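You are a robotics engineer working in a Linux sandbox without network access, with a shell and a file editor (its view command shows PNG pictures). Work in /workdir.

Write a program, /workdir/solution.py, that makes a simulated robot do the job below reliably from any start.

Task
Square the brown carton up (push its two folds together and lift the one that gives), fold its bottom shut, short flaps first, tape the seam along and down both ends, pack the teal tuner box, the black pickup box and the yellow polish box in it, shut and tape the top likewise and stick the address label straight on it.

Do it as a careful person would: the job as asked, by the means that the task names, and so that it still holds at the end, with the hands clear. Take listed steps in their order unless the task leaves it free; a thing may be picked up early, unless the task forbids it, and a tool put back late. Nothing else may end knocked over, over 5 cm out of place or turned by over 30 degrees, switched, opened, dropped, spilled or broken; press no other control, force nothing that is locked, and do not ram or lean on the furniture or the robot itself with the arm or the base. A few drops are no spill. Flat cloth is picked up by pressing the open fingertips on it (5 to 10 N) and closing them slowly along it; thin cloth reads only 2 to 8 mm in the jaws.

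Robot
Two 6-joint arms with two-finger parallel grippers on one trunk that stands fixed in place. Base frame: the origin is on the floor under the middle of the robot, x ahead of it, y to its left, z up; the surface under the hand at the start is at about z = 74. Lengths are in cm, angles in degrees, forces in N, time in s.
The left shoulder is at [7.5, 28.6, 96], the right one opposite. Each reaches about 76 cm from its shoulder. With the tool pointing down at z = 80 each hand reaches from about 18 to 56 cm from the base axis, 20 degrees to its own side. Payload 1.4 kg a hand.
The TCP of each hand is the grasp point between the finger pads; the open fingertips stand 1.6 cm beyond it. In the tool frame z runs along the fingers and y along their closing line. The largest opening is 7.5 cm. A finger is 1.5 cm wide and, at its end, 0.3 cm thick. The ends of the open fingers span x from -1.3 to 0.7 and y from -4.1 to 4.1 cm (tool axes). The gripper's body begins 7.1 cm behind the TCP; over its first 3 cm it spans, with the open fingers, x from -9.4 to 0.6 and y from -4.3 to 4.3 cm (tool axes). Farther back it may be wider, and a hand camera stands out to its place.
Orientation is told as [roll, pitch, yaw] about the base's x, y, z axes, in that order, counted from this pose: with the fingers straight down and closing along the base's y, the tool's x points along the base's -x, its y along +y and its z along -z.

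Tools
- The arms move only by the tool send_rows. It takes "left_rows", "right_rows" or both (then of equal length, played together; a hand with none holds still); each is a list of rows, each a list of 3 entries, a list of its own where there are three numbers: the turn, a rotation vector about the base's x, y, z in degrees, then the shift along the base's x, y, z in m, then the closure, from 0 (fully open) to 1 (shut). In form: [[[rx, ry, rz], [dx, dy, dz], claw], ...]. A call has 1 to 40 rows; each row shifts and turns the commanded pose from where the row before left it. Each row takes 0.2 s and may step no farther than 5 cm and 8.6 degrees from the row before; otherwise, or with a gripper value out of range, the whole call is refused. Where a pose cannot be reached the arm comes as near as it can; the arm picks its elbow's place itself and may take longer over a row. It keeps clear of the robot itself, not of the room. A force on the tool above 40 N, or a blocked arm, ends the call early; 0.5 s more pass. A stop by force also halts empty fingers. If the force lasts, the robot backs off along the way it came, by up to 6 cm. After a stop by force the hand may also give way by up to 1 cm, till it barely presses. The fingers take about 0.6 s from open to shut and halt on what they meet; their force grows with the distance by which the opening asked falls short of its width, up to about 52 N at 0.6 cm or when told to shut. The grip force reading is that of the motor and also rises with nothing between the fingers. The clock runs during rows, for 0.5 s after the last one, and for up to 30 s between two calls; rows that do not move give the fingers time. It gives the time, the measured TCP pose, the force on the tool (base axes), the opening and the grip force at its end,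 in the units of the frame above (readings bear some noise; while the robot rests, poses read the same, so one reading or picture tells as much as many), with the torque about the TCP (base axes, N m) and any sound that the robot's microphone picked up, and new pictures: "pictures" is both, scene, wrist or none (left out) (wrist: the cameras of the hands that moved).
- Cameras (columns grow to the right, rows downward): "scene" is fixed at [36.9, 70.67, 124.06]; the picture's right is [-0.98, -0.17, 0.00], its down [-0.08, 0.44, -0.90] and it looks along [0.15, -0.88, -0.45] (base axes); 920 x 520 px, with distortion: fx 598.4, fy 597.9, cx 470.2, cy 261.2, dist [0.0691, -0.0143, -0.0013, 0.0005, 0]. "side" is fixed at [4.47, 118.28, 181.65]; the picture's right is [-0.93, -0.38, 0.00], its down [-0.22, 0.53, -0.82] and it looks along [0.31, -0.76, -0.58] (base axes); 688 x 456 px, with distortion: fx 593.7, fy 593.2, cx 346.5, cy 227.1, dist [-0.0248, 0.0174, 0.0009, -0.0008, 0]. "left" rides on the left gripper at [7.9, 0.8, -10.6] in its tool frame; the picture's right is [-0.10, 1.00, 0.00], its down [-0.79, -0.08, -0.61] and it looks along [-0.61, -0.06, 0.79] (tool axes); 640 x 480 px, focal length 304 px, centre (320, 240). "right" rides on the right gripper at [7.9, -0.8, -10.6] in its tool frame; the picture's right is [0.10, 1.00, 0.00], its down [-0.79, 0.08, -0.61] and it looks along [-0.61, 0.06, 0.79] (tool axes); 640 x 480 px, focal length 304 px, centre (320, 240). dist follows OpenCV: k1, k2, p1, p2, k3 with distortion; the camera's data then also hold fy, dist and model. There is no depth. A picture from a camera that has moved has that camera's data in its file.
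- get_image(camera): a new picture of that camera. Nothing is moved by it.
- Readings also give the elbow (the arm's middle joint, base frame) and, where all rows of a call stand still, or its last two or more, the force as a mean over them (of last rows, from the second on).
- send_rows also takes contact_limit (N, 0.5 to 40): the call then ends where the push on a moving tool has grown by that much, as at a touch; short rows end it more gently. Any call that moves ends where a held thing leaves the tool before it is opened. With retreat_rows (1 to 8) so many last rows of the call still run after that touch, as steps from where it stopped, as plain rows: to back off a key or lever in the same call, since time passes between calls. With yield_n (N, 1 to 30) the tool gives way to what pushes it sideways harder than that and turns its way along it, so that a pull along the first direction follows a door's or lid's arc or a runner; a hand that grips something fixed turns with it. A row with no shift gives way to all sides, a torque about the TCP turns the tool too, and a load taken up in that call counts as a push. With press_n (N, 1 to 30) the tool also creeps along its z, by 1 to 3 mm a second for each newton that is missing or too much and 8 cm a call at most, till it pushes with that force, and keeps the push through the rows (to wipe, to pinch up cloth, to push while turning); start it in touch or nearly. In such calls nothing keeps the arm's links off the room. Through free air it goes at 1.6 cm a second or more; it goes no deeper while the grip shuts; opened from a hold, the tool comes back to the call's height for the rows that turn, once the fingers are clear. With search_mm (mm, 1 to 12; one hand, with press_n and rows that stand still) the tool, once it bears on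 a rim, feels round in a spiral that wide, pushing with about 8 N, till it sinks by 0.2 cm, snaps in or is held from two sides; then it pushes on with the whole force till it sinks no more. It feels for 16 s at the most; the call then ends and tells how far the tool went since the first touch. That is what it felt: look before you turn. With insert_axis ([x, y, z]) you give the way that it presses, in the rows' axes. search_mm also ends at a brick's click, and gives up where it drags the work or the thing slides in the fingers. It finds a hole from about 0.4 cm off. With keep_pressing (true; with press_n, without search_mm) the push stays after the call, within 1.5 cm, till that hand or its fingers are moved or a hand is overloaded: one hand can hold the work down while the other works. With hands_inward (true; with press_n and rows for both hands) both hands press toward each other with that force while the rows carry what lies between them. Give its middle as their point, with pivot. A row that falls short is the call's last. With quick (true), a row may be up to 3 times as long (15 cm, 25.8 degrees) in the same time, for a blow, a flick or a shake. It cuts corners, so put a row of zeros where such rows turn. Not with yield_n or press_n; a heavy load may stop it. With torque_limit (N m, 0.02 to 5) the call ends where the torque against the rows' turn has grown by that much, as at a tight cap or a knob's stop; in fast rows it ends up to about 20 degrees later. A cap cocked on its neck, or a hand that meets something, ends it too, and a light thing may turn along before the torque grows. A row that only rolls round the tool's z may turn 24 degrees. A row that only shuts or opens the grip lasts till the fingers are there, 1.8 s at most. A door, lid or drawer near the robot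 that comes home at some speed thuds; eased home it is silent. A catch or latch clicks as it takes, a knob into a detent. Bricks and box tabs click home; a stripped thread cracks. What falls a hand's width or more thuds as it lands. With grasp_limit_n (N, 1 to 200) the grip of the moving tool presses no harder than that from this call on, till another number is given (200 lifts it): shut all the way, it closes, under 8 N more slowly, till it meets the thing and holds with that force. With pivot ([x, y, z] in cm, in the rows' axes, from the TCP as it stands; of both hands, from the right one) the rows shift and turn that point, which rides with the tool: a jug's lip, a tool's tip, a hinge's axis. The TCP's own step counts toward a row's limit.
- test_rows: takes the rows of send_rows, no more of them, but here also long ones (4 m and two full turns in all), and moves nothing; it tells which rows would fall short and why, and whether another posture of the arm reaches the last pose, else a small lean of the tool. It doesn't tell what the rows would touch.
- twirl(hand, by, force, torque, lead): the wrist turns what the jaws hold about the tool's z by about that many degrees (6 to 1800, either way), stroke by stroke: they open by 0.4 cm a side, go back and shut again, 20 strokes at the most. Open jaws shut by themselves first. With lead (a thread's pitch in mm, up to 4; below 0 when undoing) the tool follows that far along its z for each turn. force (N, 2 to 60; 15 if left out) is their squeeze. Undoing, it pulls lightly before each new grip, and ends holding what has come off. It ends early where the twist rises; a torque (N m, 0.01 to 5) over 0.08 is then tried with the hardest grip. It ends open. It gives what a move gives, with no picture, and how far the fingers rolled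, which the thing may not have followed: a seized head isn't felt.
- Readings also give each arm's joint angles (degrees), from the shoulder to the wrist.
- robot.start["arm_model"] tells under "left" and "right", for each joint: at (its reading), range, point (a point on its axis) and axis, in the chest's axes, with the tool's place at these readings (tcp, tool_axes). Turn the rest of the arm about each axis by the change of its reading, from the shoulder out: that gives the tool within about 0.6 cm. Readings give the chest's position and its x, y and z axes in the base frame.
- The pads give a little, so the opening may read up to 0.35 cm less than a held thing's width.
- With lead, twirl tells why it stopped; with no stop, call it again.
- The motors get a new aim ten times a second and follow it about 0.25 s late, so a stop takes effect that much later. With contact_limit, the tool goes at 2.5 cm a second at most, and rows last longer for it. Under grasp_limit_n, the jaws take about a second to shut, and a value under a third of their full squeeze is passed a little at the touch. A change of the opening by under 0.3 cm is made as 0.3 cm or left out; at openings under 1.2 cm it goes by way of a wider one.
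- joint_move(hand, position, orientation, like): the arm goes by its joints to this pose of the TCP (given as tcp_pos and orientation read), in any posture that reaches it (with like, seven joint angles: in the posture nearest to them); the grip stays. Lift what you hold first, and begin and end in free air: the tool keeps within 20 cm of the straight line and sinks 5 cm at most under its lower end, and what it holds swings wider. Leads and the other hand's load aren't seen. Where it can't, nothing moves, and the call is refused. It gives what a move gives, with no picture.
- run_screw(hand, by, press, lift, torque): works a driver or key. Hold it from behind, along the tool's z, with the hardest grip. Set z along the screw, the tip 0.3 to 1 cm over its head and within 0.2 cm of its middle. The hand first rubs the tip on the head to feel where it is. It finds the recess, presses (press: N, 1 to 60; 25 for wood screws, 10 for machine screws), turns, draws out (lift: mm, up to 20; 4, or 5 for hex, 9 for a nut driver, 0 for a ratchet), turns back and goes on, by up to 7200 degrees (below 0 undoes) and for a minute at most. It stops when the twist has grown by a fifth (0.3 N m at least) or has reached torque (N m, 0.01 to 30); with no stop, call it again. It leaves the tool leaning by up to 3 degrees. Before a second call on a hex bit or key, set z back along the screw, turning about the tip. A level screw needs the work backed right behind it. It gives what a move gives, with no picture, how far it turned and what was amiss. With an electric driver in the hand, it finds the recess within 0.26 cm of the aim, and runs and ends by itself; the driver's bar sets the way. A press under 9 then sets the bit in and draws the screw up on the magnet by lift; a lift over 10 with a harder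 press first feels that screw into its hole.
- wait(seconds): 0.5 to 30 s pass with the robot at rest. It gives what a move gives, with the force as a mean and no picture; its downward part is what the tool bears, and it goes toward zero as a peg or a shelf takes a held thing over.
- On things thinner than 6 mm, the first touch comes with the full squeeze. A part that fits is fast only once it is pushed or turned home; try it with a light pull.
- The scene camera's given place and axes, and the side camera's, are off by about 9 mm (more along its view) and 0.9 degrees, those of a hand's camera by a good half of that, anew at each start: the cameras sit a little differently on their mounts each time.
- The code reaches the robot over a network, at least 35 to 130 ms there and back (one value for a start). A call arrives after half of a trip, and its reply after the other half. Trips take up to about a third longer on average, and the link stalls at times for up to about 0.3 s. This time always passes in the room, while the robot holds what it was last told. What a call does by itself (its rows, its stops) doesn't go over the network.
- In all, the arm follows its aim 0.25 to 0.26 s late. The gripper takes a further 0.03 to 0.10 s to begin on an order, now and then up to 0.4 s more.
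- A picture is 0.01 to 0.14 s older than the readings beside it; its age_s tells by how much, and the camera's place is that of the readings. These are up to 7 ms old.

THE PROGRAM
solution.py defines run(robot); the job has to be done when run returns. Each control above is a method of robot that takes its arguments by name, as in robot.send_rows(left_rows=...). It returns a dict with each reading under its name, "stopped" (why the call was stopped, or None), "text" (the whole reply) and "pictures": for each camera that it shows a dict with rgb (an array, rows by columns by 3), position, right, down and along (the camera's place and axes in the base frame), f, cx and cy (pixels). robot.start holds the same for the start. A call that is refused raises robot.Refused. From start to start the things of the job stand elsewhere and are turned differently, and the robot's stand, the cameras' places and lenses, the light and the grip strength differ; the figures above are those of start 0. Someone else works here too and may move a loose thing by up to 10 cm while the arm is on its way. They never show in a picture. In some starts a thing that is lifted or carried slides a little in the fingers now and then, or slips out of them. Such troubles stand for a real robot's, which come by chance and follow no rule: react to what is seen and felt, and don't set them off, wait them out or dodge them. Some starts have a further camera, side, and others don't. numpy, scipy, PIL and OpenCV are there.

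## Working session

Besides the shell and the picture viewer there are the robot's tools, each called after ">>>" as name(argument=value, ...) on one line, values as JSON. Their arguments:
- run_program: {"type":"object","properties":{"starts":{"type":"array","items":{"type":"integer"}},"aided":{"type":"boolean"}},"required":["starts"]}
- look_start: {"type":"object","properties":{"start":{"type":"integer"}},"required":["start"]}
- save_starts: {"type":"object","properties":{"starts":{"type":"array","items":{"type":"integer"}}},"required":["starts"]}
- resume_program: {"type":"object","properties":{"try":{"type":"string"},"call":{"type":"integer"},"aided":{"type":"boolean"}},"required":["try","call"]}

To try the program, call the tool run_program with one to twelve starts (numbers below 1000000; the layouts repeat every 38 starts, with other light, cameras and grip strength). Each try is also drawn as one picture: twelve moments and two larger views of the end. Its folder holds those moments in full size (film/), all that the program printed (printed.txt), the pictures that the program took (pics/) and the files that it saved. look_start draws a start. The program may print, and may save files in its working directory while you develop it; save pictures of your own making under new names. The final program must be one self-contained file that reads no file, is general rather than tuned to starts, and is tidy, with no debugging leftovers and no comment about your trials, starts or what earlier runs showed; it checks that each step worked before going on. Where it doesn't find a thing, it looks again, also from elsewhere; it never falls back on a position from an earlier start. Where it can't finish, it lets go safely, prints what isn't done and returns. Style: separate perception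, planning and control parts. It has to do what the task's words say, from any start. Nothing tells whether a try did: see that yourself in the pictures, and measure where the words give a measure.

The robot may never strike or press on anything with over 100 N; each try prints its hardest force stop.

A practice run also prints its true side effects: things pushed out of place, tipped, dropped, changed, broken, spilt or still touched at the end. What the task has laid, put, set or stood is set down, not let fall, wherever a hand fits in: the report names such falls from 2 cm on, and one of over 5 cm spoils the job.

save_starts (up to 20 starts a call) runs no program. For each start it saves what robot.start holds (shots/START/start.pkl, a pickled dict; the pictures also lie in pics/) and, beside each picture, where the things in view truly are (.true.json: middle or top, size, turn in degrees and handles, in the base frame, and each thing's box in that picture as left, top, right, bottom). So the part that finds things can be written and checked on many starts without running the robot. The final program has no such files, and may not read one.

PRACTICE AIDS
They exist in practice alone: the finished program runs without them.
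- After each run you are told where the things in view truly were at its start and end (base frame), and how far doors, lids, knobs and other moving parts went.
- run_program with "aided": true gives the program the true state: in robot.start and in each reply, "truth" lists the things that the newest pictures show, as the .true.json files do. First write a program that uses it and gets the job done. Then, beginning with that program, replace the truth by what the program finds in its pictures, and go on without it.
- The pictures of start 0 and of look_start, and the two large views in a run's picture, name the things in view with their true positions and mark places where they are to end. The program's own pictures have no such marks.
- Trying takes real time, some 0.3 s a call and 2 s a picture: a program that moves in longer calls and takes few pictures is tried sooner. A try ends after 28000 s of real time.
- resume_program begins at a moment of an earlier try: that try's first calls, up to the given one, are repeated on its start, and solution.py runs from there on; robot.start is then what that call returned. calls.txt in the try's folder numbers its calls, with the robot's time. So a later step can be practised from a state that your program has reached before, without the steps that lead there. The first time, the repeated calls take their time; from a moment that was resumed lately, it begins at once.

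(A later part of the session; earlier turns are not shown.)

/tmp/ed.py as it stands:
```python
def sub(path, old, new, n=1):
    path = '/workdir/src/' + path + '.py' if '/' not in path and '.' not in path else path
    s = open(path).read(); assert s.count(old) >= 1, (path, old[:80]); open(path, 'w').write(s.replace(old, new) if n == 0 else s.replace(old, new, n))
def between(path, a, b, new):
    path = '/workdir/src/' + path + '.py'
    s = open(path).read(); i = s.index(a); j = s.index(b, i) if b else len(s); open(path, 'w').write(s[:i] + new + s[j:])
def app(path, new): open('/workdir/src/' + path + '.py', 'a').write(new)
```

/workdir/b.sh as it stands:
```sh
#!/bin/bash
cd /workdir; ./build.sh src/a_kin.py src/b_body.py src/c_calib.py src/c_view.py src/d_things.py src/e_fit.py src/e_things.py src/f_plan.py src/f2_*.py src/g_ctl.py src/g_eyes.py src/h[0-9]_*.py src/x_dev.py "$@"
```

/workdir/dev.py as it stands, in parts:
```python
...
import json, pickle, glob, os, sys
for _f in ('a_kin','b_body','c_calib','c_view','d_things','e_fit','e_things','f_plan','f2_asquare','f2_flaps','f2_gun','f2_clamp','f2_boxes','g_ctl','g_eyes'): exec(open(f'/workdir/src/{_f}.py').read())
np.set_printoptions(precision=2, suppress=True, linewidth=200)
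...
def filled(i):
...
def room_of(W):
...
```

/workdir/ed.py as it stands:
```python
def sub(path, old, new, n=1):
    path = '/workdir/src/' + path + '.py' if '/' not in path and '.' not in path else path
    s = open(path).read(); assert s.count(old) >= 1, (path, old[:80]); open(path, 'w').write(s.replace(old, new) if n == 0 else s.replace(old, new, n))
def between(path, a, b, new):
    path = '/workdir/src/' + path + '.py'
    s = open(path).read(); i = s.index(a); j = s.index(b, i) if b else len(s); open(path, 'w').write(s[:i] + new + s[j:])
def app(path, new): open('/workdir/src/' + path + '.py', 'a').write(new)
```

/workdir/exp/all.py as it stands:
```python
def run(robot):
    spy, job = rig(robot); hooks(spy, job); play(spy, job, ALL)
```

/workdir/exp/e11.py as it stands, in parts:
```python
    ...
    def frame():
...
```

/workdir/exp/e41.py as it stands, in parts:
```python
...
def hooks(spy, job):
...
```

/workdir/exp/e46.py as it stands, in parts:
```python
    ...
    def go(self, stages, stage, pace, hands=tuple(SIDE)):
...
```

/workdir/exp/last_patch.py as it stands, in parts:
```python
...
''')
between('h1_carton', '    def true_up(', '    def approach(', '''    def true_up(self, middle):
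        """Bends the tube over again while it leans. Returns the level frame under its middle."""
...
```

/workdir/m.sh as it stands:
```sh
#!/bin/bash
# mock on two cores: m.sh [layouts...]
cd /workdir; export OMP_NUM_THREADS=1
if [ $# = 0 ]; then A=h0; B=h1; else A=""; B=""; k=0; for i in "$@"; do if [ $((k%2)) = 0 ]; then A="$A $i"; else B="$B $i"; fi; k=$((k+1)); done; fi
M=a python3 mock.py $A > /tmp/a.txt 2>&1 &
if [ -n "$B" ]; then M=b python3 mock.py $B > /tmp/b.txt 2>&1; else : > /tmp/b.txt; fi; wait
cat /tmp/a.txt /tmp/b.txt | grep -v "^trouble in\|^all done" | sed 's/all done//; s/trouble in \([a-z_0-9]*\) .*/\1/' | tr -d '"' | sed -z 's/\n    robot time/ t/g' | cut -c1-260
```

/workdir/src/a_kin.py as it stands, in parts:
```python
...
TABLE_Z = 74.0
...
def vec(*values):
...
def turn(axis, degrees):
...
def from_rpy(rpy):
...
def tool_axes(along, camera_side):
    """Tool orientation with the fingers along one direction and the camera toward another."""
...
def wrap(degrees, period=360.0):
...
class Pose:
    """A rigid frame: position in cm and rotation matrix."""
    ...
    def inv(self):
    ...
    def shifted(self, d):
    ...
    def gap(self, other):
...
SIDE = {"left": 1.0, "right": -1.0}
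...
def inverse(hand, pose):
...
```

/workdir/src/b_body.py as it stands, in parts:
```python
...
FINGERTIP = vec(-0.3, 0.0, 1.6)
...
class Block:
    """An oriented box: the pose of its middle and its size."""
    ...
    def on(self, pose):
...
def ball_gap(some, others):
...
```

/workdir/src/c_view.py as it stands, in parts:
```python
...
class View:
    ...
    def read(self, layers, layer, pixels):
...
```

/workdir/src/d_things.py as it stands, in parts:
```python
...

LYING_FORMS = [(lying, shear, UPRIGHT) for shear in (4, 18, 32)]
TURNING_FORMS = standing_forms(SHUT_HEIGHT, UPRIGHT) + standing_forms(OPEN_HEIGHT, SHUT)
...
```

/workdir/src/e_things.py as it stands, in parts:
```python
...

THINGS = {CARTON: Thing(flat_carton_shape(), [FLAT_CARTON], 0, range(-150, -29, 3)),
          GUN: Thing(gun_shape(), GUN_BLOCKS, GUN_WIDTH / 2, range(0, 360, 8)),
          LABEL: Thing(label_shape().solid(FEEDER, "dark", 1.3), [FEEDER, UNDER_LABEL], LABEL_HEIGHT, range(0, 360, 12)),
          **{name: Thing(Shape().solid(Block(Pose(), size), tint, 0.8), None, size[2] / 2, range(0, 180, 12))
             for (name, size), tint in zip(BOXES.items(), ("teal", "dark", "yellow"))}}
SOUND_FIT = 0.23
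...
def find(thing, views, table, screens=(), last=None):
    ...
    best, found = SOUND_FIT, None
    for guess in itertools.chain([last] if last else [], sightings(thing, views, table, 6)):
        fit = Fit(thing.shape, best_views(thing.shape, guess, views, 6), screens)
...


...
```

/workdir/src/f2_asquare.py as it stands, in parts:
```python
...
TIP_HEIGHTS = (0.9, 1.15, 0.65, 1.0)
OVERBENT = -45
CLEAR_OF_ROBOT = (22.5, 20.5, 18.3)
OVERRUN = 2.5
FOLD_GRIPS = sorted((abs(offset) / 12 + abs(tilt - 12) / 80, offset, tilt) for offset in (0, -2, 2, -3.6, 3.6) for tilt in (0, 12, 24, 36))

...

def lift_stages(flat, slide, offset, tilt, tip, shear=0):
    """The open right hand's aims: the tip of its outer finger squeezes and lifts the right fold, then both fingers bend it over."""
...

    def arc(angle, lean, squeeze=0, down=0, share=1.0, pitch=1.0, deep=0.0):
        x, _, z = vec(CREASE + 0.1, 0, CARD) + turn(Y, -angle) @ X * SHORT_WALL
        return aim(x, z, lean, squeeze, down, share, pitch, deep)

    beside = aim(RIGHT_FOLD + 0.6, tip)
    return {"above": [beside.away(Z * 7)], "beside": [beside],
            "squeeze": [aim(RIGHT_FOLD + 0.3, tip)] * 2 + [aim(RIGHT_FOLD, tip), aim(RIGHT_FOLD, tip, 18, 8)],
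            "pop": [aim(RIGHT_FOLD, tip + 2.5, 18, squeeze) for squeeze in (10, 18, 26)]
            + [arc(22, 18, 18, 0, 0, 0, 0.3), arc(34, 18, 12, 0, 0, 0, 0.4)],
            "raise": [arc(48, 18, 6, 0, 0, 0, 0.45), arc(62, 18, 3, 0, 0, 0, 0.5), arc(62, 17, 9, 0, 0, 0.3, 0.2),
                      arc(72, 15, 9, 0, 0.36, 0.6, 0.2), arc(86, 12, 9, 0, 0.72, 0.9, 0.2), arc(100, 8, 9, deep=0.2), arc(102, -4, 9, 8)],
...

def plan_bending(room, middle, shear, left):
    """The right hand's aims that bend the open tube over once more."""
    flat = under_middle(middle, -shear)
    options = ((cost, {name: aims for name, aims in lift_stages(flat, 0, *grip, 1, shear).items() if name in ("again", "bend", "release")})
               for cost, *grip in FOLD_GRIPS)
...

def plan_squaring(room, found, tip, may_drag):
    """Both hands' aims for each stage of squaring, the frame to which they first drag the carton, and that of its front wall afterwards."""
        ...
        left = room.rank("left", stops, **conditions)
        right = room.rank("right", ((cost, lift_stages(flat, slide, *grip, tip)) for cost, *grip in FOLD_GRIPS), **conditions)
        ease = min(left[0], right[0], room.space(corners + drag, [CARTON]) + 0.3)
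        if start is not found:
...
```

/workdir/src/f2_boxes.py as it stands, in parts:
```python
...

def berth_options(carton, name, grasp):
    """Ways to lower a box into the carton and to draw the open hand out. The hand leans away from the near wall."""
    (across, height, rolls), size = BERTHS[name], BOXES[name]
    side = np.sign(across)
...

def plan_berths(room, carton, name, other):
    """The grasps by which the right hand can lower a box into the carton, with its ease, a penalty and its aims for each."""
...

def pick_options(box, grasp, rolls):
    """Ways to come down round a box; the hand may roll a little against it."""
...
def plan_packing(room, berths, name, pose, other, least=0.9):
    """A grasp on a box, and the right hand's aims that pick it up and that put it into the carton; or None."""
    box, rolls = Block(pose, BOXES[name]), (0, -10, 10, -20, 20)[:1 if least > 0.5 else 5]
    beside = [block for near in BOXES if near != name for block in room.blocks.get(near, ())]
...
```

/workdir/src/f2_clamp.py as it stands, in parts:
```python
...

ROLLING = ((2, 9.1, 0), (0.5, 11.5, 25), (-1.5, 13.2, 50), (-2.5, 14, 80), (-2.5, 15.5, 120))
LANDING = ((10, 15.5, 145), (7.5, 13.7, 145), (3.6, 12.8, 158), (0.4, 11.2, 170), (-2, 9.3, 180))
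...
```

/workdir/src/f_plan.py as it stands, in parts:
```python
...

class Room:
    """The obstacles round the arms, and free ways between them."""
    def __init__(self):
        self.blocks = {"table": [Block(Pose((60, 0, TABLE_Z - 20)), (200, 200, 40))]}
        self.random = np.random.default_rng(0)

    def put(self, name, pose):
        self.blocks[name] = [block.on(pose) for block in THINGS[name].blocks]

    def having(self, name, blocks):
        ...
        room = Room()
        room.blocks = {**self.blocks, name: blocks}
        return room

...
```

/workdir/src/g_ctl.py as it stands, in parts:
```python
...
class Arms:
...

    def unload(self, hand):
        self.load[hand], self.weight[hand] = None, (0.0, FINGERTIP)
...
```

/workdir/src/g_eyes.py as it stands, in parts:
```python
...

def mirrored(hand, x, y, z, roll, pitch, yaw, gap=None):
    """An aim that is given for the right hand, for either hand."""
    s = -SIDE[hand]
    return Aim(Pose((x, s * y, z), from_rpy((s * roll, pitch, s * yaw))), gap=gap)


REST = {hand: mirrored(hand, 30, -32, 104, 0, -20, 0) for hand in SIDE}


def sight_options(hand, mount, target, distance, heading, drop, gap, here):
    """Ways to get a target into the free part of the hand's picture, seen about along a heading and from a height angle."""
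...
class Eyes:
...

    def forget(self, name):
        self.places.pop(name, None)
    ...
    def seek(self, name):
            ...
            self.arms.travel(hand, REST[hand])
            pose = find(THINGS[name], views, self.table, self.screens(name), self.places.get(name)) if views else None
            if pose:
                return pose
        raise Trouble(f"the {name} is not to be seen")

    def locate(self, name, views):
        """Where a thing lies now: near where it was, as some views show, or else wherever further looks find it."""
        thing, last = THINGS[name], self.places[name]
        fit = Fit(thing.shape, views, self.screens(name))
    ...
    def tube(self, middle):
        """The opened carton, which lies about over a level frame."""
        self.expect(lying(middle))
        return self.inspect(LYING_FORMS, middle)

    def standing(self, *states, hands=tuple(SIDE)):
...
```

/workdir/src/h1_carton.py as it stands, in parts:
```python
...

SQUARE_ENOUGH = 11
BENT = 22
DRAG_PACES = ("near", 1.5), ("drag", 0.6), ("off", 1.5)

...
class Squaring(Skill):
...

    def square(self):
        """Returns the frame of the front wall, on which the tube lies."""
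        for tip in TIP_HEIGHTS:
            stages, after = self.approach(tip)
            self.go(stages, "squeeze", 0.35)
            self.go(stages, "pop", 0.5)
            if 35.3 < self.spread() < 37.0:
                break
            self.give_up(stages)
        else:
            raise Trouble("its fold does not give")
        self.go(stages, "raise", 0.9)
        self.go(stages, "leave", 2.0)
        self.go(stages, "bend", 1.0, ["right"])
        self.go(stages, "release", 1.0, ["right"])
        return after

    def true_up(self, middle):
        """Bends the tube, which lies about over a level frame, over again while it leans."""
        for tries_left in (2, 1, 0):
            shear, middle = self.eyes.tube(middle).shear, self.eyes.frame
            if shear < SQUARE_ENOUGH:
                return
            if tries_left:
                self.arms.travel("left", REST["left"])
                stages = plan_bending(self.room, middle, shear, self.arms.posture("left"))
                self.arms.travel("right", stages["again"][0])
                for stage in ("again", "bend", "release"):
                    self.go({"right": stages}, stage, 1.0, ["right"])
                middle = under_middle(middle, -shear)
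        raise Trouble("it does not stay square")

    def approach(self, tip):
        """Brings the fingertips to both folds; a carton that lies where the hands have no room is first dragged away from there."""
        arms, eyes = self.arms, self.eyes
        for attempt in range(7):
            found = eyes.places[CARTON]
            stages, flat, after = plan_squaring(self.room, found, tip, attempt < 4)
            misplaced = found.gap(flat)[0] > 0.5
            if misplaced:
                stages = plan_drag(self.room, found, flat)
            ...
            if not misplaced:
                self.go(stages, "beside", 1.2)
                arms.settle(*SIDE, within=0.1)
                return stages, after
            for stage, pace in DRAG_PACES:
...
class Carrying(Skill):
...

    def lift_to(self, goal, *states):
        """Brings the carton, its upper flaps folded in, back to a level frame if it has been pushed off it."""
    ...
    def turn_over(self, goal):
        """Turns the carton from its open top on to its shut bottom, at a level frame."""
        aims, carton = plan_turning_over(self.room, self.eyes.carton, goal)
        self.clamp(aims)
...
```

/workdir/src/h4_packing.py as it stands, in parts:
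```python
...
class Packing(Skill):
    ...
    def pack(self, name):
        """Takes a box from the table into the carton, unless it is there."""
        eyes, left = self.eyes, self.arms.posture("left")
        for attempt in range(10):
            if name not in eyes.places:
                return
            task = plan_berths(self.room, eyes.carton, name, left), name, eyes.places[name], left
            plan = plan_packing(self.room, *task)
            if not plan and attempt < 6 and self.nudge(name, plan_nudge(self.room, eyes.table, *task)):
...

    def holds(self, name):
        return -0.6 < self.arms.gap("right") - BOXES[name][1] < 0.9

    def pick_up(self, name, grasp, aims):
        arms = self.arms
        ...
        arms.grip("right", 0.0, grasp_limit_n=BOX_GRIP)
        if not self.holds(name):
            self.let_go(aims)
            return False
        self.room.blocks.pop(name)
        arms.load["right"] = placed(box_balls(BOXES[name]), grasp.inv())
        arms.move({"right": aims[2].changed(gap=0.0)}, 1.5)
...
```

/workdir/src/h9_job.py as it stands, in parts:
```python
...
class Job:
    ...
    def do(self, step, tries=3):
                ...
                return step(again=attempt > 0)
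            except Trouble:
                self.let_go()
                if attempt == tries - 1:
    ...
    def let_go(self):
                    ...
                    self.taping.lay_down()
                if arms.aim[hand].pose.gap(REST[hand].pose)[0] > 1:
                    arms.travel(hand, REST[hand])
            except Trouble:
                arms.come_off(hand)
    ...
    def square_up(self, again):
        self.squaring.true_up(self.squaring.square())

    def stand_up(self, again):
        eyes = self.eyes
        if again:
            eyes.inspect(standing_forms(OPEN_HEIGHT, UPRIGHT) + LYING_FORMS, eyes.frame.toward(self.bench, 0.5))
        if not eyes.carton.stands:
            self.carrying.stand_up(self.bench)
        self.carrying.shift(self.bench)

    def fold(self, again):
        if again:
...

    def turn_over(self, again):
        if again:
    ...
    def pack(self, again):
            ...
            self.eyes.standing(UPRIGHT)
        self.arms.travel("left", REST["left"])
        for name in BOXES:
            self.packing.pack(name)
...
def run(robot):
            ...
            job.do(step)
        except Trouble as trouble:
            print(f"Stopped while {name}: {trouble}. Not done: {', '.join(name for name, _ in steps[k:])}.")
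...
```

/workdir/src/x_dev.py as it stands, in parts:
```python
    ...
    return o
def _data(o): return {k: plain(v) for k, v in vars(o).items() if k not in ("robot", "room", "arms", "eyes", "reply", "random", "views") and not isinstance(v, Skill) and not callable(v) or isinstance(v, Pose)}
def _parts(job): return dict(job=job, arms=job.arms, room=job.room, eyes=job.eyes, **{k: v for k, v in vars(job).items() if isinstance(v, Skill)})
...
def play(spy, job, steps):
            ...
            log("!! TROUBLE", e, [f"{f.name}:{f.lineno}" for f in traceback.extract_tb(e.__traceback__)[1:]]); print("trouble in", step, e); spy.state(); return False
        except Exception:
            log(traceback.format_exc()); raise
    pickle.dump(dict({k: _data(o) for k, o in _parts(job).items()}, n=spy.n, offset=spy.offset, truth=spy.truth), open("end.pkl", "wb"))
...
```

```bash
cd /workdir; cat > /tmp/p.py <<'E'
from ed import *
# --- boxes on their side
sub('e_things','''THINGS = {CARTON''','''def box_thing(name, size):
    return Thing(Shape().solid(Block(Pose(), size), BOX_TINTS[name], 0.8), None, size[2] / 2, range(0, 180, 12))


BOX_TINTS = dict(zip(BOXES, ("teal", "dark", "yellow")))
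THINGS = {CARTON''')
sub('e_things','''          **{name: Thing(Shape().solid(Block(Pose(), size), tint, 0.8), None, size[2] / 2, range(0, 180, 12))
             for (name, size), tint in zip(BOXES.items(), ("teal", "dark", "yellow"))}}''','''          **{name: box_thing(name, size) for name, size in BOXES.items()}}''')
sub('f_plan','''        self.random = np.random.default_rng(0)

    def put(self, name, pose):
        self.blocks[name] = [block.on(pose) for block in THINGS[name].blocks]
''','''        self.things, self.random = dict(THINGS), np.random.default_rng(0)

    def put(self, name, pose):
        self.blocks[name] = [block.on(pose) for block in self.things[name].blocks]

    def size(self, name):
        """Length, width and height of a box as it lies."""
        return self.things[name].blocks[0].size

    def tipped(self, name):
        """A box that has rolled on to its next face."""
        return box_thing(name, self.size(name)[[0, 2, 1]])
''')
sub('f_plan','''        room.blocks = {**self.blocks, name: blocks}
''','''        room.things, room.blocks = self.things, {**self.blocks, name: blocks}
''')
sub('g_eyes','''            pose = find(THINGS[name], views, self.table, self.screens(name), self.places.get(name)) if views else None
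            if pose:
                return pose
''','''            for thing in [self.room.things[name]] + ([self.room.tipped(name)] if name in BOXES else []) if views else ():
                pose = find(thing, views, self.table, self.screens(name), self.places.get(name))
                if pose:
                    self.room.things[name] = thing
                    return pose
''')
sub('g_eyes','thing, last = THINGS[name], self.places[name]','thing, last = self.room.things[name], self.places[name]')
sub('g_eyes','''    def forget(self, name):''','''    def tip(self, name):
        """Notes that a box lies on its next face."""
        thing = self.room.things[name] = self.room.tipped(name)
        self.note(name, self.places[name].shifted(Z * (thing.height - self.places[name].p[2])))

    def forget(self, name):''')
sub('e_things','for guess in itertools.chain([last] if last else [], sightings','for guess in itertools.chain([last.shifted(Z * (thing.height - last.p[2]))] if last else [], sightings')
sub('f2_boxes','def berth_options(carton, name, grasp):','def berth_options(carton, name, size, grasp):')
sub('f2_boxes','(across, height, rolls), size = BERTHS[name], BOXES[name]','across, height, rolls = BERTHS[name]')
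between('f2_boxes','def plan_berths','def pick_options','''def plan_berths(room, carton, flaps, name, other):
    """The grasps by which the right hand can lower a box into the carton, with its ease, a penalty and its aims for each."""
    berths, size, walls = [], room.size(name), carton.blocks(*np.clip(flaps - 2, 0, 6))
    for penalty, grasp in box_grasps(size):
        ease, aims = room.rank("right", berth_options(carton, name, size, grasp), other, ignore=[CARTON], touched=[walls] * 10,
                               least=0.5, enough=1.4)
        if aims:
            berths.append((ease, penalty + 2 * (1.4 - ease), grasp, aims))
    return sorted(berths, key=lambda berth: berth[1])


''')
sub('f2_boxes','Block(pose, BOXES[name])','Block(pose, room.size(name))',0)
sub('h4_packing','''        eyes, left = self.eyes, self.arms.posture("left")
        for attempt in range(10):
            if name not in eyes.places:
                return
            task = plan_berths(self.room, eyes.carton, name, left), name, eyes.places[name], left
''','''        eyes = self.eyes
        for attempt in range(10):
            if name not in eyes.places:
                return
            self.arms.rest("left")
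            left = self.arms.posture("left")
            task = plan_berths(self.room, eyes.carton, eyes.flaps, name, left), name, eyes.places[name], left
''')
between('h4_packing','    def holds(self, name):','    def pick_up','''    def holds(self, name):
        return -0.6 < self.arms.gap("right") - self.room.size(name)[1] < 0.9

''')
sub('h4_packing','''        if not self.holds(name):
            self.let_go(aims)
''','''        if not self.holds(name):
            if abs(arms.gap("right") - self.room.size(name)[2]) < 0.3:
                self.eyes.tip(name)
            self.let_go(aims)
''')
sub('h4_packing','box_balls(BOXES[name])','box_balls(self.room.size(name))')
sub('h9_job','''        self.arms.travel("left", REST["left"])
        for name in BOXES:''','''        for name in BOXES:''')
sub('x_dev','"random", "views")','"random", "views", "things")')
# --- rest
sub('g_ctl','''    def unload(self, hand):''','''    def rest(self, hand):
        if self.aim[hand].pose.gap(REST[hand].pose) > (1, 3):
            self.travel(hand, REST[hand])

    def unload(self, hand):''')
import re,glob
for f in glob.glob('/workdir/src/[gh]*.py'):
    s=open(f).read()
    t=re.sub(r'arms\.travel\((\S+), REST\[\1\]\)',r'arms.rest(\1)',s)
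    open(f,'w').write(t)
sub('h9_job','''                if arms.aim[hand].pose.gap(REST[hand].pose)[0] > 1:
                    arms.rest(hand)
''','''                arms.rest(hand)
''')
sub('g_ctl','if self.aim[hand].pose.gap(REST[hand].pose) > (1, 3):','if np.greater(self.aim[hand].pose.gap(REST[hand].pose), (1, 3)).any():')
blk='''def mirrored(hand, x, y, z, roll, pitch, yaw, gap=None):
    """An aim that is given for the right hand, for either hand."""
    s = -SIDE[hand]
    return Aim(Pose((x, s * y, z), from_rpy((s * roll, pitch, s * yaw))), gap=gap)


REST = {hand: mirrored(hand, 30, -32, 104, 0, -20, 0) for hand in SIDE}


'''
sub('g_eyes',blk,'')
sub('f_plan','class Room:',blk+'class Room:')
# --- squaring from a half open tube
sub('f2_asquare','def lift_stages(flat, slide, offset, tilt, tip, shear=0):','def lift_stages(flat, slide, offset, tilt, tip, shear=90):')
sub('f2_asquare','''        x, _, z = vec(CREASE + 0.1, 0, CARD) + turn(Y, -angle) @ X * SHORT_WALL
        return aim(x, z, lean, squeeze, down, share, pitch, deep)

    beside = aim(RIGHT_FOLD + 0.6, tip)
    return {"above": [beside.away(Z * 7)], "beside": [beside],
            "squeeze": [aim(RIGHT_FOLD + 0.3, tip)] * 2 + [aim(RIGHT_FOLD, tip), aim(RIGHT_FOLD, tip, 18, 8)],
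            "pop": [aim(RIGHT_FOLD, tip + 2.5, 18, squeeze) for squeeze in (10, 18, 26)]
            + [arc(22, 18, 18, 0, 0, 0, 0.3), arc(34, 18, 12, 0, 0, 0, 0.4)],
''','''        x, _, z = vec(CREASE + 0.1, 0, CARD) + turn(Y, -max(angle, 87 - shear)) @ X * SHORT_WALL
        return aim(x, z, lean, squeeze, down, share, pitch, deep)

    if shear > STILL_FLAT:
        beside = aim(RIGHT_FOLD + 0.6, tip)
        squeezing = [aim(RIGHT_FOLD + 0.3, tip)] * 2 + [aim(RIGHT_FOLD, tip), aim(RIGHT_FOLD, tip, 18, 8)]
        popping = [aim(RIGHT_FOLD, tip + 2.5, 18, squeeze) for squeeze in (10, 18, 26)]
    else:
        beside = arc(0, 18, 0, 0, 0, 0, 0.3).away(flat.R[:, 0] * 1.2)
        squeezing = popping = [beside] * 2 + [arc(0, 18, squeeze, 0, 0, 0, 0.4) for squeeze in (0, 6)]
        popping = squeezing[-1:]
    return {"above": [beside.away(Z * 7)], "beside": [beside], "squeeze": squeezing,
            "pop": popping + [arc(22, 18, 18, 0, 0, 0, 0.3), arc(34, 18, 12, 0, 0, 0, 0.4)],
'''.replace("squeezing = popping = [","squeezing = ["))
sub('f2_asquare','OVERBENT = -45\n','OVERBENT = -45\nSTILL_FLAT = 82\nELBOW_BENT = 48\n')
sub('f2_asquare','def plan_squaring(room, found, tip, may_drag):','def plan_squaring(room, found, tip, may_drag, shear=90):')
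sub('f2_asquare','''        right = room.rank("right", ((cost, lift_stages(flat, slide, *grip, tip)) for cost, *grip in FOLD_GRIPS), **conditions)
''','''        right = room.rank("right", lift_options(flat, slide, tip, shear), **conditions)
''')
sub('f2_asquare','def plan_bending(','''def lift_options(flat, slide, tip, shear):
    """An arm that is nearly stretched follows its aims badly."""
    for cost, *grip in FOLD_GRIPS:
        stages = lift_stages(flat, slide, *grip, tip, shear)
        yield cost + max(0, ELBOW_BENT - inverse("right", stages["raise"][1].pose)[2]) / 25, stages


def plan_bending(''')
between('h1_carton','    def square(self):','    def approach','''    def square(self):
        """Returns the frame of the front wall, on which the tube lies."""
        for tip in TIP_HEIGHTS:
            stages, after = self.approach(tip)
            self.pop(stages)
            if 35.3 < self.spread() < 37.0:
                self.open_out(stages)
                return after
            self.give_up(stages)
        raise Trouble("its fold does not give")

    def pop(self, stages):
        self.go(stages, "beside", 1.2)
        self.arms.settle(*SIDE, within=0.1)
        self.go(stages, "squeeze", 0.35)
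        self.go(stages, "pop", 0.5)

    def open_out(self, stages):
        self.go(stages, "raise", 0.9)
        self.go(stages, "leave", 2.0)
        self.go(stages, "bend", 1.0, ["right"])
        self.go(stages, "release", 1.0, ["right"])

    def true_up(self, middle):
        """Bends the tube, which lies about over a level frame, over again while it leans."""
        for tries_left in (3, 2, 1, 0):
            shear = self.eyes.tube(middle).shear
            if shear < SQUARE_ENOUGH:
                return
            if tries_left:
                middle = self.rebend(under_middle(self.eyes.frame, -shear), shear)
        raise Trouble("it does not stay square")

    def rebend(self, flat, shear):
        """Bends the leaning tube on the frame of its front wall, with both hands if it leans far. Returns that frame afterwards."""
        arms = self.arms
        if shear > STILL_FLAT:
            self.eyes.note(CARTON, flat)
            return self.square()
        arms.rest("left")
        if shear > LEANS_FAR:
            stages, _, flat = plan_squaring(self.room, flat, 1, False, shear)
            for hand in ("right", "left"):
                arms.travel(hand, stages[hand]["above"][0])
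            self.pop(stages)
            self.open_out(stages)
            return flat
        stages = plan_bending(self.room, flat, shear, arms.posture("left"))
        arms.travel("right", stages["again"][0])
        for stage in ("again", "bend", "release"):
            self.go({"right": stages}, stage, 1.0, ["right"])
        return flat

''')
sub('h1_carton','''                self.go(stages, "beside", 1.2)
                arms.settle(*SIDE, within=0.1)
                return stages, after''','''                return stages, after''')
sub('h1_carton','"""Brings the fingertips to both folds;','"""Brings the fingertips over both folds;')
sub('h1_carton','SQUARE_ENOUGH = 11\n','SQUARE_ENOUGH = 11\nLEANS_FAR = 36\n')
sub('f2_asquare','def plan_bending(room, middle, shear, left):','def plan_bending(room, flat, shear, left):')
sub('f2_asquare','''    flat = under_middle(middle, -shear)
''','')
sub('d_things','LYING_FORMS = [(lying, shear, UPRIGHT) for shear in (4, 18, 32)]','LYING_FORMS = [(lying, shear, UPRIGHT) for shear in (4, 18, 32, 46, 59, 71, 82)]')
sub('g_eyes','''        self.expect(lying(middle))
''','''        self.expect(lying(middle))
        self.frame = middle
''')
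sub('h9_job','''        self.squaring.true_up(self.squaring.square())''','''        self.squaring.true_up(self.squaring.square() if CARTON in self.eyes.places else self.eyes.frame)''')
# --- swivel
sub('f2_clamp','''ROLLING = (''','''def swivel_options(carton, side, spin):
    """Ways for a shut hand to push on one long wall near its end, and to follow it as the carton turns on the spot."""
    for lean, swing, twist in itertools.product((30, 45, 60), (0, -25, 25, -50, 50), range(0, 360, 45)):
        def aim(share, out, force=0.0):
            wall = Carton(carton.pose @ Pose(R=turn(Z, spin * share)), 0, carton.below).wall(1, side)
            axes = wall.R @ turn(Y, swing) @ turn(X, lean) @ tool_axes(-Y, X) @ turn(Z, twist)
            return Aim.at(wall(8.5 * np.sign(spin), 0.5, CARD / 2 + 0.5 + out), axes, FINGERTIP, -wall.R[:, 2] * force, 0.0)

        yield abs(lean - 45) / 50 + abs(swing) / 60, [aim(0, 2.2), aim(0, 0.3)] + [aim(share, 0, 2) for share in (0, 0.35, 0.7, 1)] + [aim(1, 2.5)]


def plan_swivel(room, carton, spin, above):
    """Both hands' aims that turn the standing carton on the spot, and the carton afterwards."""
    cartons = [Carton(carton.pose @ Pose(R=turn(Z, spin * share)), 0, carton.below) for share in (0, 0, 0, 0.35, 0.7, 1, 1)]
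    return {hand: room.choose(hand, swivel_options(carton, SIDE[hand], spin), ignore=[CARTON], touched=[[at.hull(above)] for at in cartons],
                              least=0.3, enough=1.5) for hand in SIDE}, cartons[-1]


ROLLING = (''')
between('h1_carton','    def lift_to(self','    def turn_over','''    def swivel(self, goal, *states):
        """Turns the carton back to a frame's heading, if it has been pushed round to where the hands can't take it between them."""
        arms, eyes = self.arms, self.eyes
        for _ in range(3):
            spin = wrap(goal.yaw - eyes.carton.pose.yaw, 180)
            if spin < 4:
                return
            aims, carton = plan_swivel(self.room, eyes.carton, min(spin + 2, 25), flap_height(eyes.flaps[1].min()))
            for hand in SIDE:
                arms.travel(hand, aims[hand][0])
            arms.settle(*SIDE)
            arms.move({hand: aims[hand][1:] for hand in SIDE}, 0.6)
            eyes.expect(carton)
            eyes.standing(*states)

    def lift_to(self, goal, *states):
        """Brings the carton back to a level frame if it has been pushed off it."""
        self.swivel(goal, *states)
        shift, spin = self.eyes.carton.ground.gap(goal)
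        if shift > 2.5 or spin > 5:
            aims, carton = plan_lift(self.room, self.eyes.carton, goal)
            self.clamp(aims)
            self.eyes.expect(carton)
            self.eyes.standing(*states)

''')
sub('h1_carton','''        aims, carton = plan_turning_over(''','''        self.swivel(goal, SHUT)
        aims, carton = plan_turning_over(''')
sub('h9_job','''            except Trouble:
                self.let_go()''','''            except Exception:
                self.let_go()''')
sub('h9_job','''        except Trouble as trouble:''','''        except Exception as trouble:''')
E
python3 /tmp/p.py; grep -n "REST\[" src/*.py | cut -c1-150; grep -n "def gap" -A4 src/a_kin.py
cat > /tmp/a.py <<'E'
exec(open('/workdir/dev.py').read())
import time
W=filled(18); room=room_of(W)
for n in BOXES: room.blocks.pop(n)
room.blocks.pop(GUN)
for below,above in ((SHUT_HEIGHT,OPEN_HEIGHT),(SHUT_HEIGHT,SHUT_HEIGHT),(OPEN_HEIGHT,SHUT_HEIGHT),(OPEN_HEIGHT,10)):
  for x,y in ((40,-2),(47,-1),(43,4),(43,-6)):
    out=''
    for h in (-10,10,20,32):
        c=standing(Pose((x,y,TABLE_Z),turn(Z,h)),below)
        try: a,t=plan_swivel(room,c,min(40-h,25),above); out+=' %d:ok %.0f'%(h,min(ball_gap(p.posture('left').bulk,q.posture('right').bulk) for p,q in zip(a['left'],a['right'])))
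        except Trouble as e: out+=' %d:%s'%(h,str(e)[4:9])
    print(below,above,x,y,out,flush=True)
print([ (c.pose.inv()(a[h][2].place), c.pose.inv()(a[h][5].place), c.pose.R.T@a[h][2].pose.R[:,2]) for h in SIDE])
E
time python3 /tmp/a.py
```

```text
src/f2_clamp.py:91:            ease, stages = room.rank(hand, rearing_options(tube, end), REST[OTHER[hand]].posture(OTHER[hand]), ignore=[CARTON], eno
src/f2_clamp.py:155:        plans = [(*room.rank(hand, lifting_options(cartons), REST[OTHER[hand]].posture(OTHER[hand]), ignore=[CARTON], enough=2.0),
src/g_ctl.py:155:        if np.greater(self.aim[hand].pose.gap(REST[hand].pose), (1, 3)).any():
src/g_ctl.py:156:            self.travel(hand, REST[hand])
95:    def gap(self, other):
96-        return np.linalg.norm(self.p - other.p), np.linalg.norm(rotvec(other.R @ self.R.T))
97-
98-    @property
99-    def yaw(self):
5.27 13.2 40 -2  -10:ok 23 10:ok 22 20:ok 19 32:ok 19
5.27 13.2 47 -1  -10:ok 23 10:ok 19 20:ok 19 32:ok 19
5.27 13.2 43 4  -10:ok 23 10:ok 19 20:ok 19 32:ok 19
5.27 13.2 43 -6  -10:ok 23 10:ok 19 20:ok 17 32:ok 17
5.27 5.27 40 -2  -10:ok 23 10:ok 22 20:ok 19 32:ok 19
5.27 5.27 47 -1  -10:ok 23 10:ok 19 20:ok 19 32:ok 19
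5.27 5.27 43 4  -10:ok 23 10:ok 19 20:ok 19 32:ok 19
5.27 5.27 43 -6  -10:ok 23 10:ok 19 20:ok 13 32:ok 13
13.2 5.27 40 -2  -10:ok 22 10:ok 22 20:ok 19 32:ok 19
13.2 5.27 47 -1  -10:ok 20 10:ok 19 20:ok 19 32:ok 19
13.2 5.27 43 4  -10:ok 23 10:ok 19 20:ok 19 32:ok 19
13.2 5.27 43 -6  -10:ok 23 10:ok 19 20:ok 17 32:ok 17
13.2 10 40 -2  -10:ok 22 10:ok 22 20:ok 19 32:ok 19
13.2 10 47 -1  -10:ok 20 10:ok 19 20:ok 19 32:ok 19
13.2 10 43 4  -10:ok 23 10:ok 19 20:ok 19 32:ok 19
13.2 10 43 -6  -10:ok 23 10:ok 19 20:ok 19 32:ok 19
[(array([-8.5 ,  8.84,  0.5 ]), array([-9.65,  7.57,  0.5 ]), array([ 0.  , -0.71, -0.71])), (array([ 8.5 , -8.84,  0.5 ]), array([ 9.65, -7.57,  0.5 ]), array([ 0.66,  0.56, -0.5 ]))]
real	0m24.066s
user	0m23.876s
sys	0m0.181s
```

```bash
cd /workdir; cat > /tmp/p.py <<'E'
from ed import *
between('h1_carton','    def swivel(self',None,'''    def swivel(self, spin, *states):
        """Turns the standing carton on the spot."""
        arms, eyes = self.arms, self.eyes
        aims, carton = plan_swivel(self.room, eyes.carton, spin, flap_height(eyes.flaps[1].min()))
        for hand in SIDE:
            arms.travel(hand, aims[hand][0])
        arms.settle(*SIDE)
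        arms.move({hand: aims[hand][1:] for hand in SIDE}, 0.6)
        eyes.expect(carton)
        eyes.standing(*states)

    def take(self, plan, goal, *states):
        """Carries the carton between both hands by a plan; one that stands where they have no room to take it is turned first."""
        for _ in range(3):
            try:
                aims, carton = plan(self.room, self.eyes.carton, goal)
            except Trouble:
                self.swivel(np.clip(wrap(goal.yaw + 4 - self.eyes.carton.pose.yaw, 180), 7, 25), *states)
            else:
                self.clamp(aims)
                return self.eyes.expect(carton)
        raise Trouble("the hands have no room to take the carton")

    def lift_to(self, goal, *states):
        """Brings the carton back to a level frame if it has been pushed off it."""
        shift, spin = self.eyes.carton.ground.gap(goal)
        if shift > 2.5 or spin > 5:
            self.take(plan_lift, goal, *states)
            self.eyes.standing(*states)

    def turn_over(self, goal):
        """Turns the carton from its open top on to its shut bottom, at a level frame."""
        carton = self.take(plan_turning_over, goal, SHUT)
        if self.eyes.inspect(TURNING_FORMS, carton.ground).below != SHUT_HEIGHT:
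            raise Trouble("it has not turned over")
''')
E
python3 /tmp/p.py; ./b.sh exp/e41.py exp/all.py; cat > /tmp/a.py <<'E'
exec(open('/workdir/dev.py').read())
for i in (2,3,10,13,19,20,23,25,37,0):
    W=filled(i); room=room_of(W)
    st,flat,after=plan_squaring(room,W[CARTON],0.9,True)
    a=st['right']['beside'][0]
    print(i, 'drag',round(flat.gap(W[CARTON])[0],1), round(min(inverse('right',a.pose)[2] for k,s in st['right'].items() if k in('squeeze','pop','raise','bend') for a in s)), flat.inv()(a.place), flat.R.T@a.pose.R[:,2], 'slide',flat.inv()(after.p)[0]-OVERRUN)
    for sh in (74,50):
        try: st,_,_=plan_squaring(room,after,1,False,sh); print('    ',sh,'ok',[after.inv()(a.place) for k in ('beside','squeeze') for a in st['right'][k]][::4])
        except Trouble as e: print('    ',sh,e)
E
python3 /tmp/a.py; SHEAR=12 WHY=1 ./m.sh 1 2 21 9
```

```text
2 drag 0.0 45 [27.6  2.   0.9] [-0.31  0.56 -0.77] slide 3.9999999999999982
     74 ok [array([27.89,  3.6 ,  3.94]), array([26.69,  3.6 ,  3.94])]
     50 ok [array([25.08,  0.  ,  9.97]), array([23.88,  0.  ,  9.97])]
1  t 671 cpu 58 []
21  t 735 cpu 97 []
2  t 667 cpu 65 []
9  t 679 cpu 61 []Traceback (most recent call last):
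  File "/tmp/a.py", line 4, in <module>
    st,flat,after=plan_squaring(room,W[CARTON],0.9,True)
                  ~~~~~~~~~~~~~^^^^^^^^^^^^^^^^^^^^^^^^^
  File "<string>", line 125, in plan_squaring
Trouble: there is no room to square the carton
```

```bash
cd /workdir; cat > /tmp/p.py <<'E'
from ed import *
sub('f2_asquare','''        stages = lift_stages(flat, slide, *grip, tip, shear)
''','''        stages = {name: aims for name, aims in lift_stages(flat, slide, *grip, tip, shear).items() if name != "again"}
''')
E
python3 /tmp/p.py; python3 /tmp/a.py
```

```text
2 drag 0.0 39 [27.6  0.   0.9] [-0.31  0.39 -0.87] slide 7.999999999999998
     74 ok [array([27.89,  3.6 ,  3.94]), array([26.69,  3.6 ,  3.94])]
     50 ok [array([25.08,  0.  ,  9.97]), array([23.88,  0.  ,  9.97])]
3 drag 0.0 32 [27.6 -3.6  0.9] [-0.31  0.56 -0.77] slide 9.999999999999998
     74 ok [array([27.89, -0.  ,  3.94]), array([26.69,  0.  ,  3.94])]
     50 ok [array([25.08, -0.  ,  9.97]), array([23.88,  0.  ,  9.97])]
10 drag 0.0 34 [27.6  0.   0.9] [-0.31  0.56 -0.77] slide 8.0
     74 ok [array([27.89,  0.  ,  3.94]), array([26.69,  0.  ,  3.94])]
     50 ok [array([25.08,  0.  ,  9.97]), array([23.88,  0.  ,  9.97])]
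13 drag 0.0 39 [27.6 -3.6  0.9] [-0.31  0.56 -0.77] slide 10.0
     74 ok [array([27.89,  0.  ,  3.94]), array([26.69,  0.  ,  3.94])]
     50 ok [array([25.08,  0.  ,  9.97]), array([23.88,  0.  ,  9.97])]
19 drag 0.0 37 [27.6  0.   0.9] [-0.31  0.56 -0.77] slide 11.999999999999998
     74 ok [array([27.89, -0.  ,  3.94]), array([26.69,  0.  ,  3.94])]
     50 ok [array([25.08, -0.  ,  9.97]), array([23.88,  0.  ,  9.97])]
20 drag 0.0 37 [27.6 -3.6  0.9] [-0.31  0.2  -0.93] slide 8.0
     74 ok [array([27.89, -0.  ,  3.94]), array([26.69, -0.  ,  3.94])]
     50 ok [array([25.08,  0.  ,  9.97]), array([23.88,  0.  ,  9.97])]
23 drag 0.0 37 [27.6 -2.   0.9] [-0.31  0.56 -0.77] slide 12.0
     74 ok [array([27.89,  3.6 ,  3.94]), array([26.69,  3.6 ,  3.94])]
     50 ok [array([25.08,  0.  ,  9.97]), array([23.88,  0.  ,  9.97])]
25 drag 0.0 38 [27.6  0.   0.9] [-0.31  0.2  -0.93] slide 6.0
     74 ok [array([27.89,  0.  ,  3.94]), array([26.69,  0.  ,  3.94])]
     50 ok [array([25.08,  0.  ,  9.97]), array([23.88,  0.  ,  9.97])]
37 drag 0.0 36 [27.6 -2.   0.9] [-0.31  0.56 -0.77] slide 12.0
     74 ok [array([27.89,  0.  ,  3.94]), array([26.69, -0.  ,  3.94])]
     50 ok [array([25.08,  0.  ,  9.97]), array([23.88,  0.  ,  9.97])]
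0 drag 0.0 46 [27.6  0.   0.9] [-0.31  0.2  -0.93] slide 6.0
     74 ok [array([27.89,  0.  ,  3.94]), array([26.69,  0.  ,  3.94])]
     50 ok [array([25.08,  0.  ,  9.97]), array([23.88,  0.  ,  9.97])]
```

```bash
cd /workdir; cat > exp/e46.py <<'E'
TRIES = 3
def run(robot):
    spy, job = rig(robot, "091_start40/square_up"); hooks(spy, job)
    full, count = Squaring.open_out, [0]
    def open_out(self, stages):
        count[0] += 1
        if count[0] > 2: return full(self, stages)
        n = 2 if count[0] == 1 else 5
        self.arms.move({h: stages[h]["raise"][:n] for h in SIDE}, 0.9); spy.state()
        self.arms.relax("right")
        self.arms.move({"right": [self.arms.aim["right"].away(vec(0, -3, 0)), self.arms.aim["right"].away(vec(0, -9, 2))]}, 1.0)
        self.arms.relax("left"); self.arms.move({"left": self.arms.aim["left"].away(vec(0, 2, 8))}); spy.state()
    Squaring.open_out = open_out
    play(spy, job, "square_up stand_up")
E
./b.sh exp/e41.py exp/e46.py
```

```text
(no output)
```

>>> resume_program(try="091_start40", call=52, aided=true)

```text
start 40: the program ran to its end; ended at 222 s after 79 calls; force stops 2, the hardest at 40 N; side effects: none; picture: runs/093_start40/film.png
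truly, at the start (base frame, cm): brown carton middle [44.7, 11.1, 74.2], turned -72.0 degrees; teal tuner box middle [53.8, -23.6, 76.0], turned 1.0 degrees; brown carton inside top [40.4, 9.7, 82.3], turned -72.0 degrees; black pickup box middle [32.4, -31.9, 75.7], turned 95.0 degrees; yellow polish box middle [50.9, -33.5, 75.7], turned 101.0 degrees; address label middle [69.5, -28.2, 81.5], turned -77.0 degrees; brown carton left bottom flap middle [35.4, 11.3, 74.8], turned to 0.0 degrees (shut 90.0, open 0.0); brown carton front bottom flap middle [36.0, 8.3, 74.2], turned to 0.0 degrees (shut 90.0, open 0.0); brown carton back bottom flap middle [40.8, -6.9, 75.1], turned to 0.0 degrees (shut 90.0, open 0.0); grey bar magnet middle [37.5, 48.5, 74.4], turned -90.0 degrees; brown carton left wall middle [43.8, 14.0, 74.8], turned to 2.0 degrees (shut 90.0, open 0.0); grey bar magnet middle [42.5, 48.5, 74.4], turned -90.0 degrees; brown carton back wall middle [49.5, -4.2, 75.1], turned to 178.0 degrees (shut 90.0, open 0.0); brown carton left top flap middle [52.1, 16.6, 74.8], turned to 0.0 degrees (shut 90.0, open 0.0); wound coil middle [49.0, 48.0, 74.7], turned -90.0 degrees; red tape gun middle [52.5, 33.5, 76.9], turned 5.0 degrees
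truly, at the end (base frame, cm): brown carton middle [39.4, 6.1, 87.1], turned -142.0 degrees; teal tuner box middle [53.8, -23.6, 76.0], turned 1.0 degrees; brown carton inside top [44.5, -0.4, 91.6], turned -142.0 degrees; black pickup box middle [32.4, -31.9, 75.7], turned 95.0 degrees; yellow polish box middle [50.9, -33.5, 75.7], turned 101.0 degrees; address label middle [69.5, -28.2, 81.5], turned -77.0 degrees; brown carton front bottom flap middle [39.5, 6.0, 96.3], turned to 0.8 degrees (shut 90.0, open 0.0); brown carton right bottom flap middle [34.7, -7.8, 95.9], turned to -0.2 degrees (shut 90.0, open 0.0); brown carton back bottom flap middle [47.7, -8.0, 96.3], turned to 0.3 degrees (shut 90.0, open 0.0); brown carton left bottom flap middle [52.4, 5.9, 95.9], turned to 0.0 degrees (shut 90.0, open 0.0); brown carton right wall middle [34.8, -7.8, 87.1], turned to 82.1 degrees (shut 90.0, open 0.0); brown carton back wall middle [47.7, -8.0, 87.1], turned to 97.9 degrees (shut 90.0, open 0.0); brown carton left wall middle [52.4, 5.9, 87.1], turned to 82.1 degrees (shut 90.0, open 0.0); brown carton front top flap middle [39.5, 6.0, 78.0], turned to 1.4 degrees (shut 90.0, open 0.0); brown carton right top flap middle [34.7, -7.8, 78.4], turned to -0.2 degrees (shut 90.0, open 0.0); brown carton left top flap middle [52.4, 5.9, 78.4], turned to -0.0 degrees (shut 90.0, open 0.0)
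truly, parts that move: brown carton left bottom flap turns from 90 (shut) to 0 (open) degrees: 0 at the start, 0 to 0 on the way, 0 at the end; brown carton front bottom flap turns from 90 (shut) to 0 (open) degrees: 0 at the start, 0 to 1.3 on the way, 0.8 at the end; brown carton back bottom flap turns from 90 (shut) to 0 (open) degrees: 0 at the start, -2.1 to 0.3 on the way, 0.3 at the end; brown carton left wall turns from 90 (shut) to 0 (open) degrees: 2 at the start, 2 to 135.1 on the way, 82.1 at the end; brown carton back wall turns from 90 (shut) to 0 (open) degrees: 178 at the start, 45 to 178 on the way, 97.9 at the end; brown carton left top flap turns from 90 (shut) to 0 (open) degrees: 0 at the start, 0 to 0 on the way, -0 at the end; brown carton front top flap turns from 90 (shut) to 0 (open) degrees: 0 at the start, 0 to 1.4 on the way, 1.4 at the end; brown carton back top flap turns from 90 (shut) to 0 (open) degrees: 0 at the start, 0 to 0 on the way, 0 at the end
all done
```

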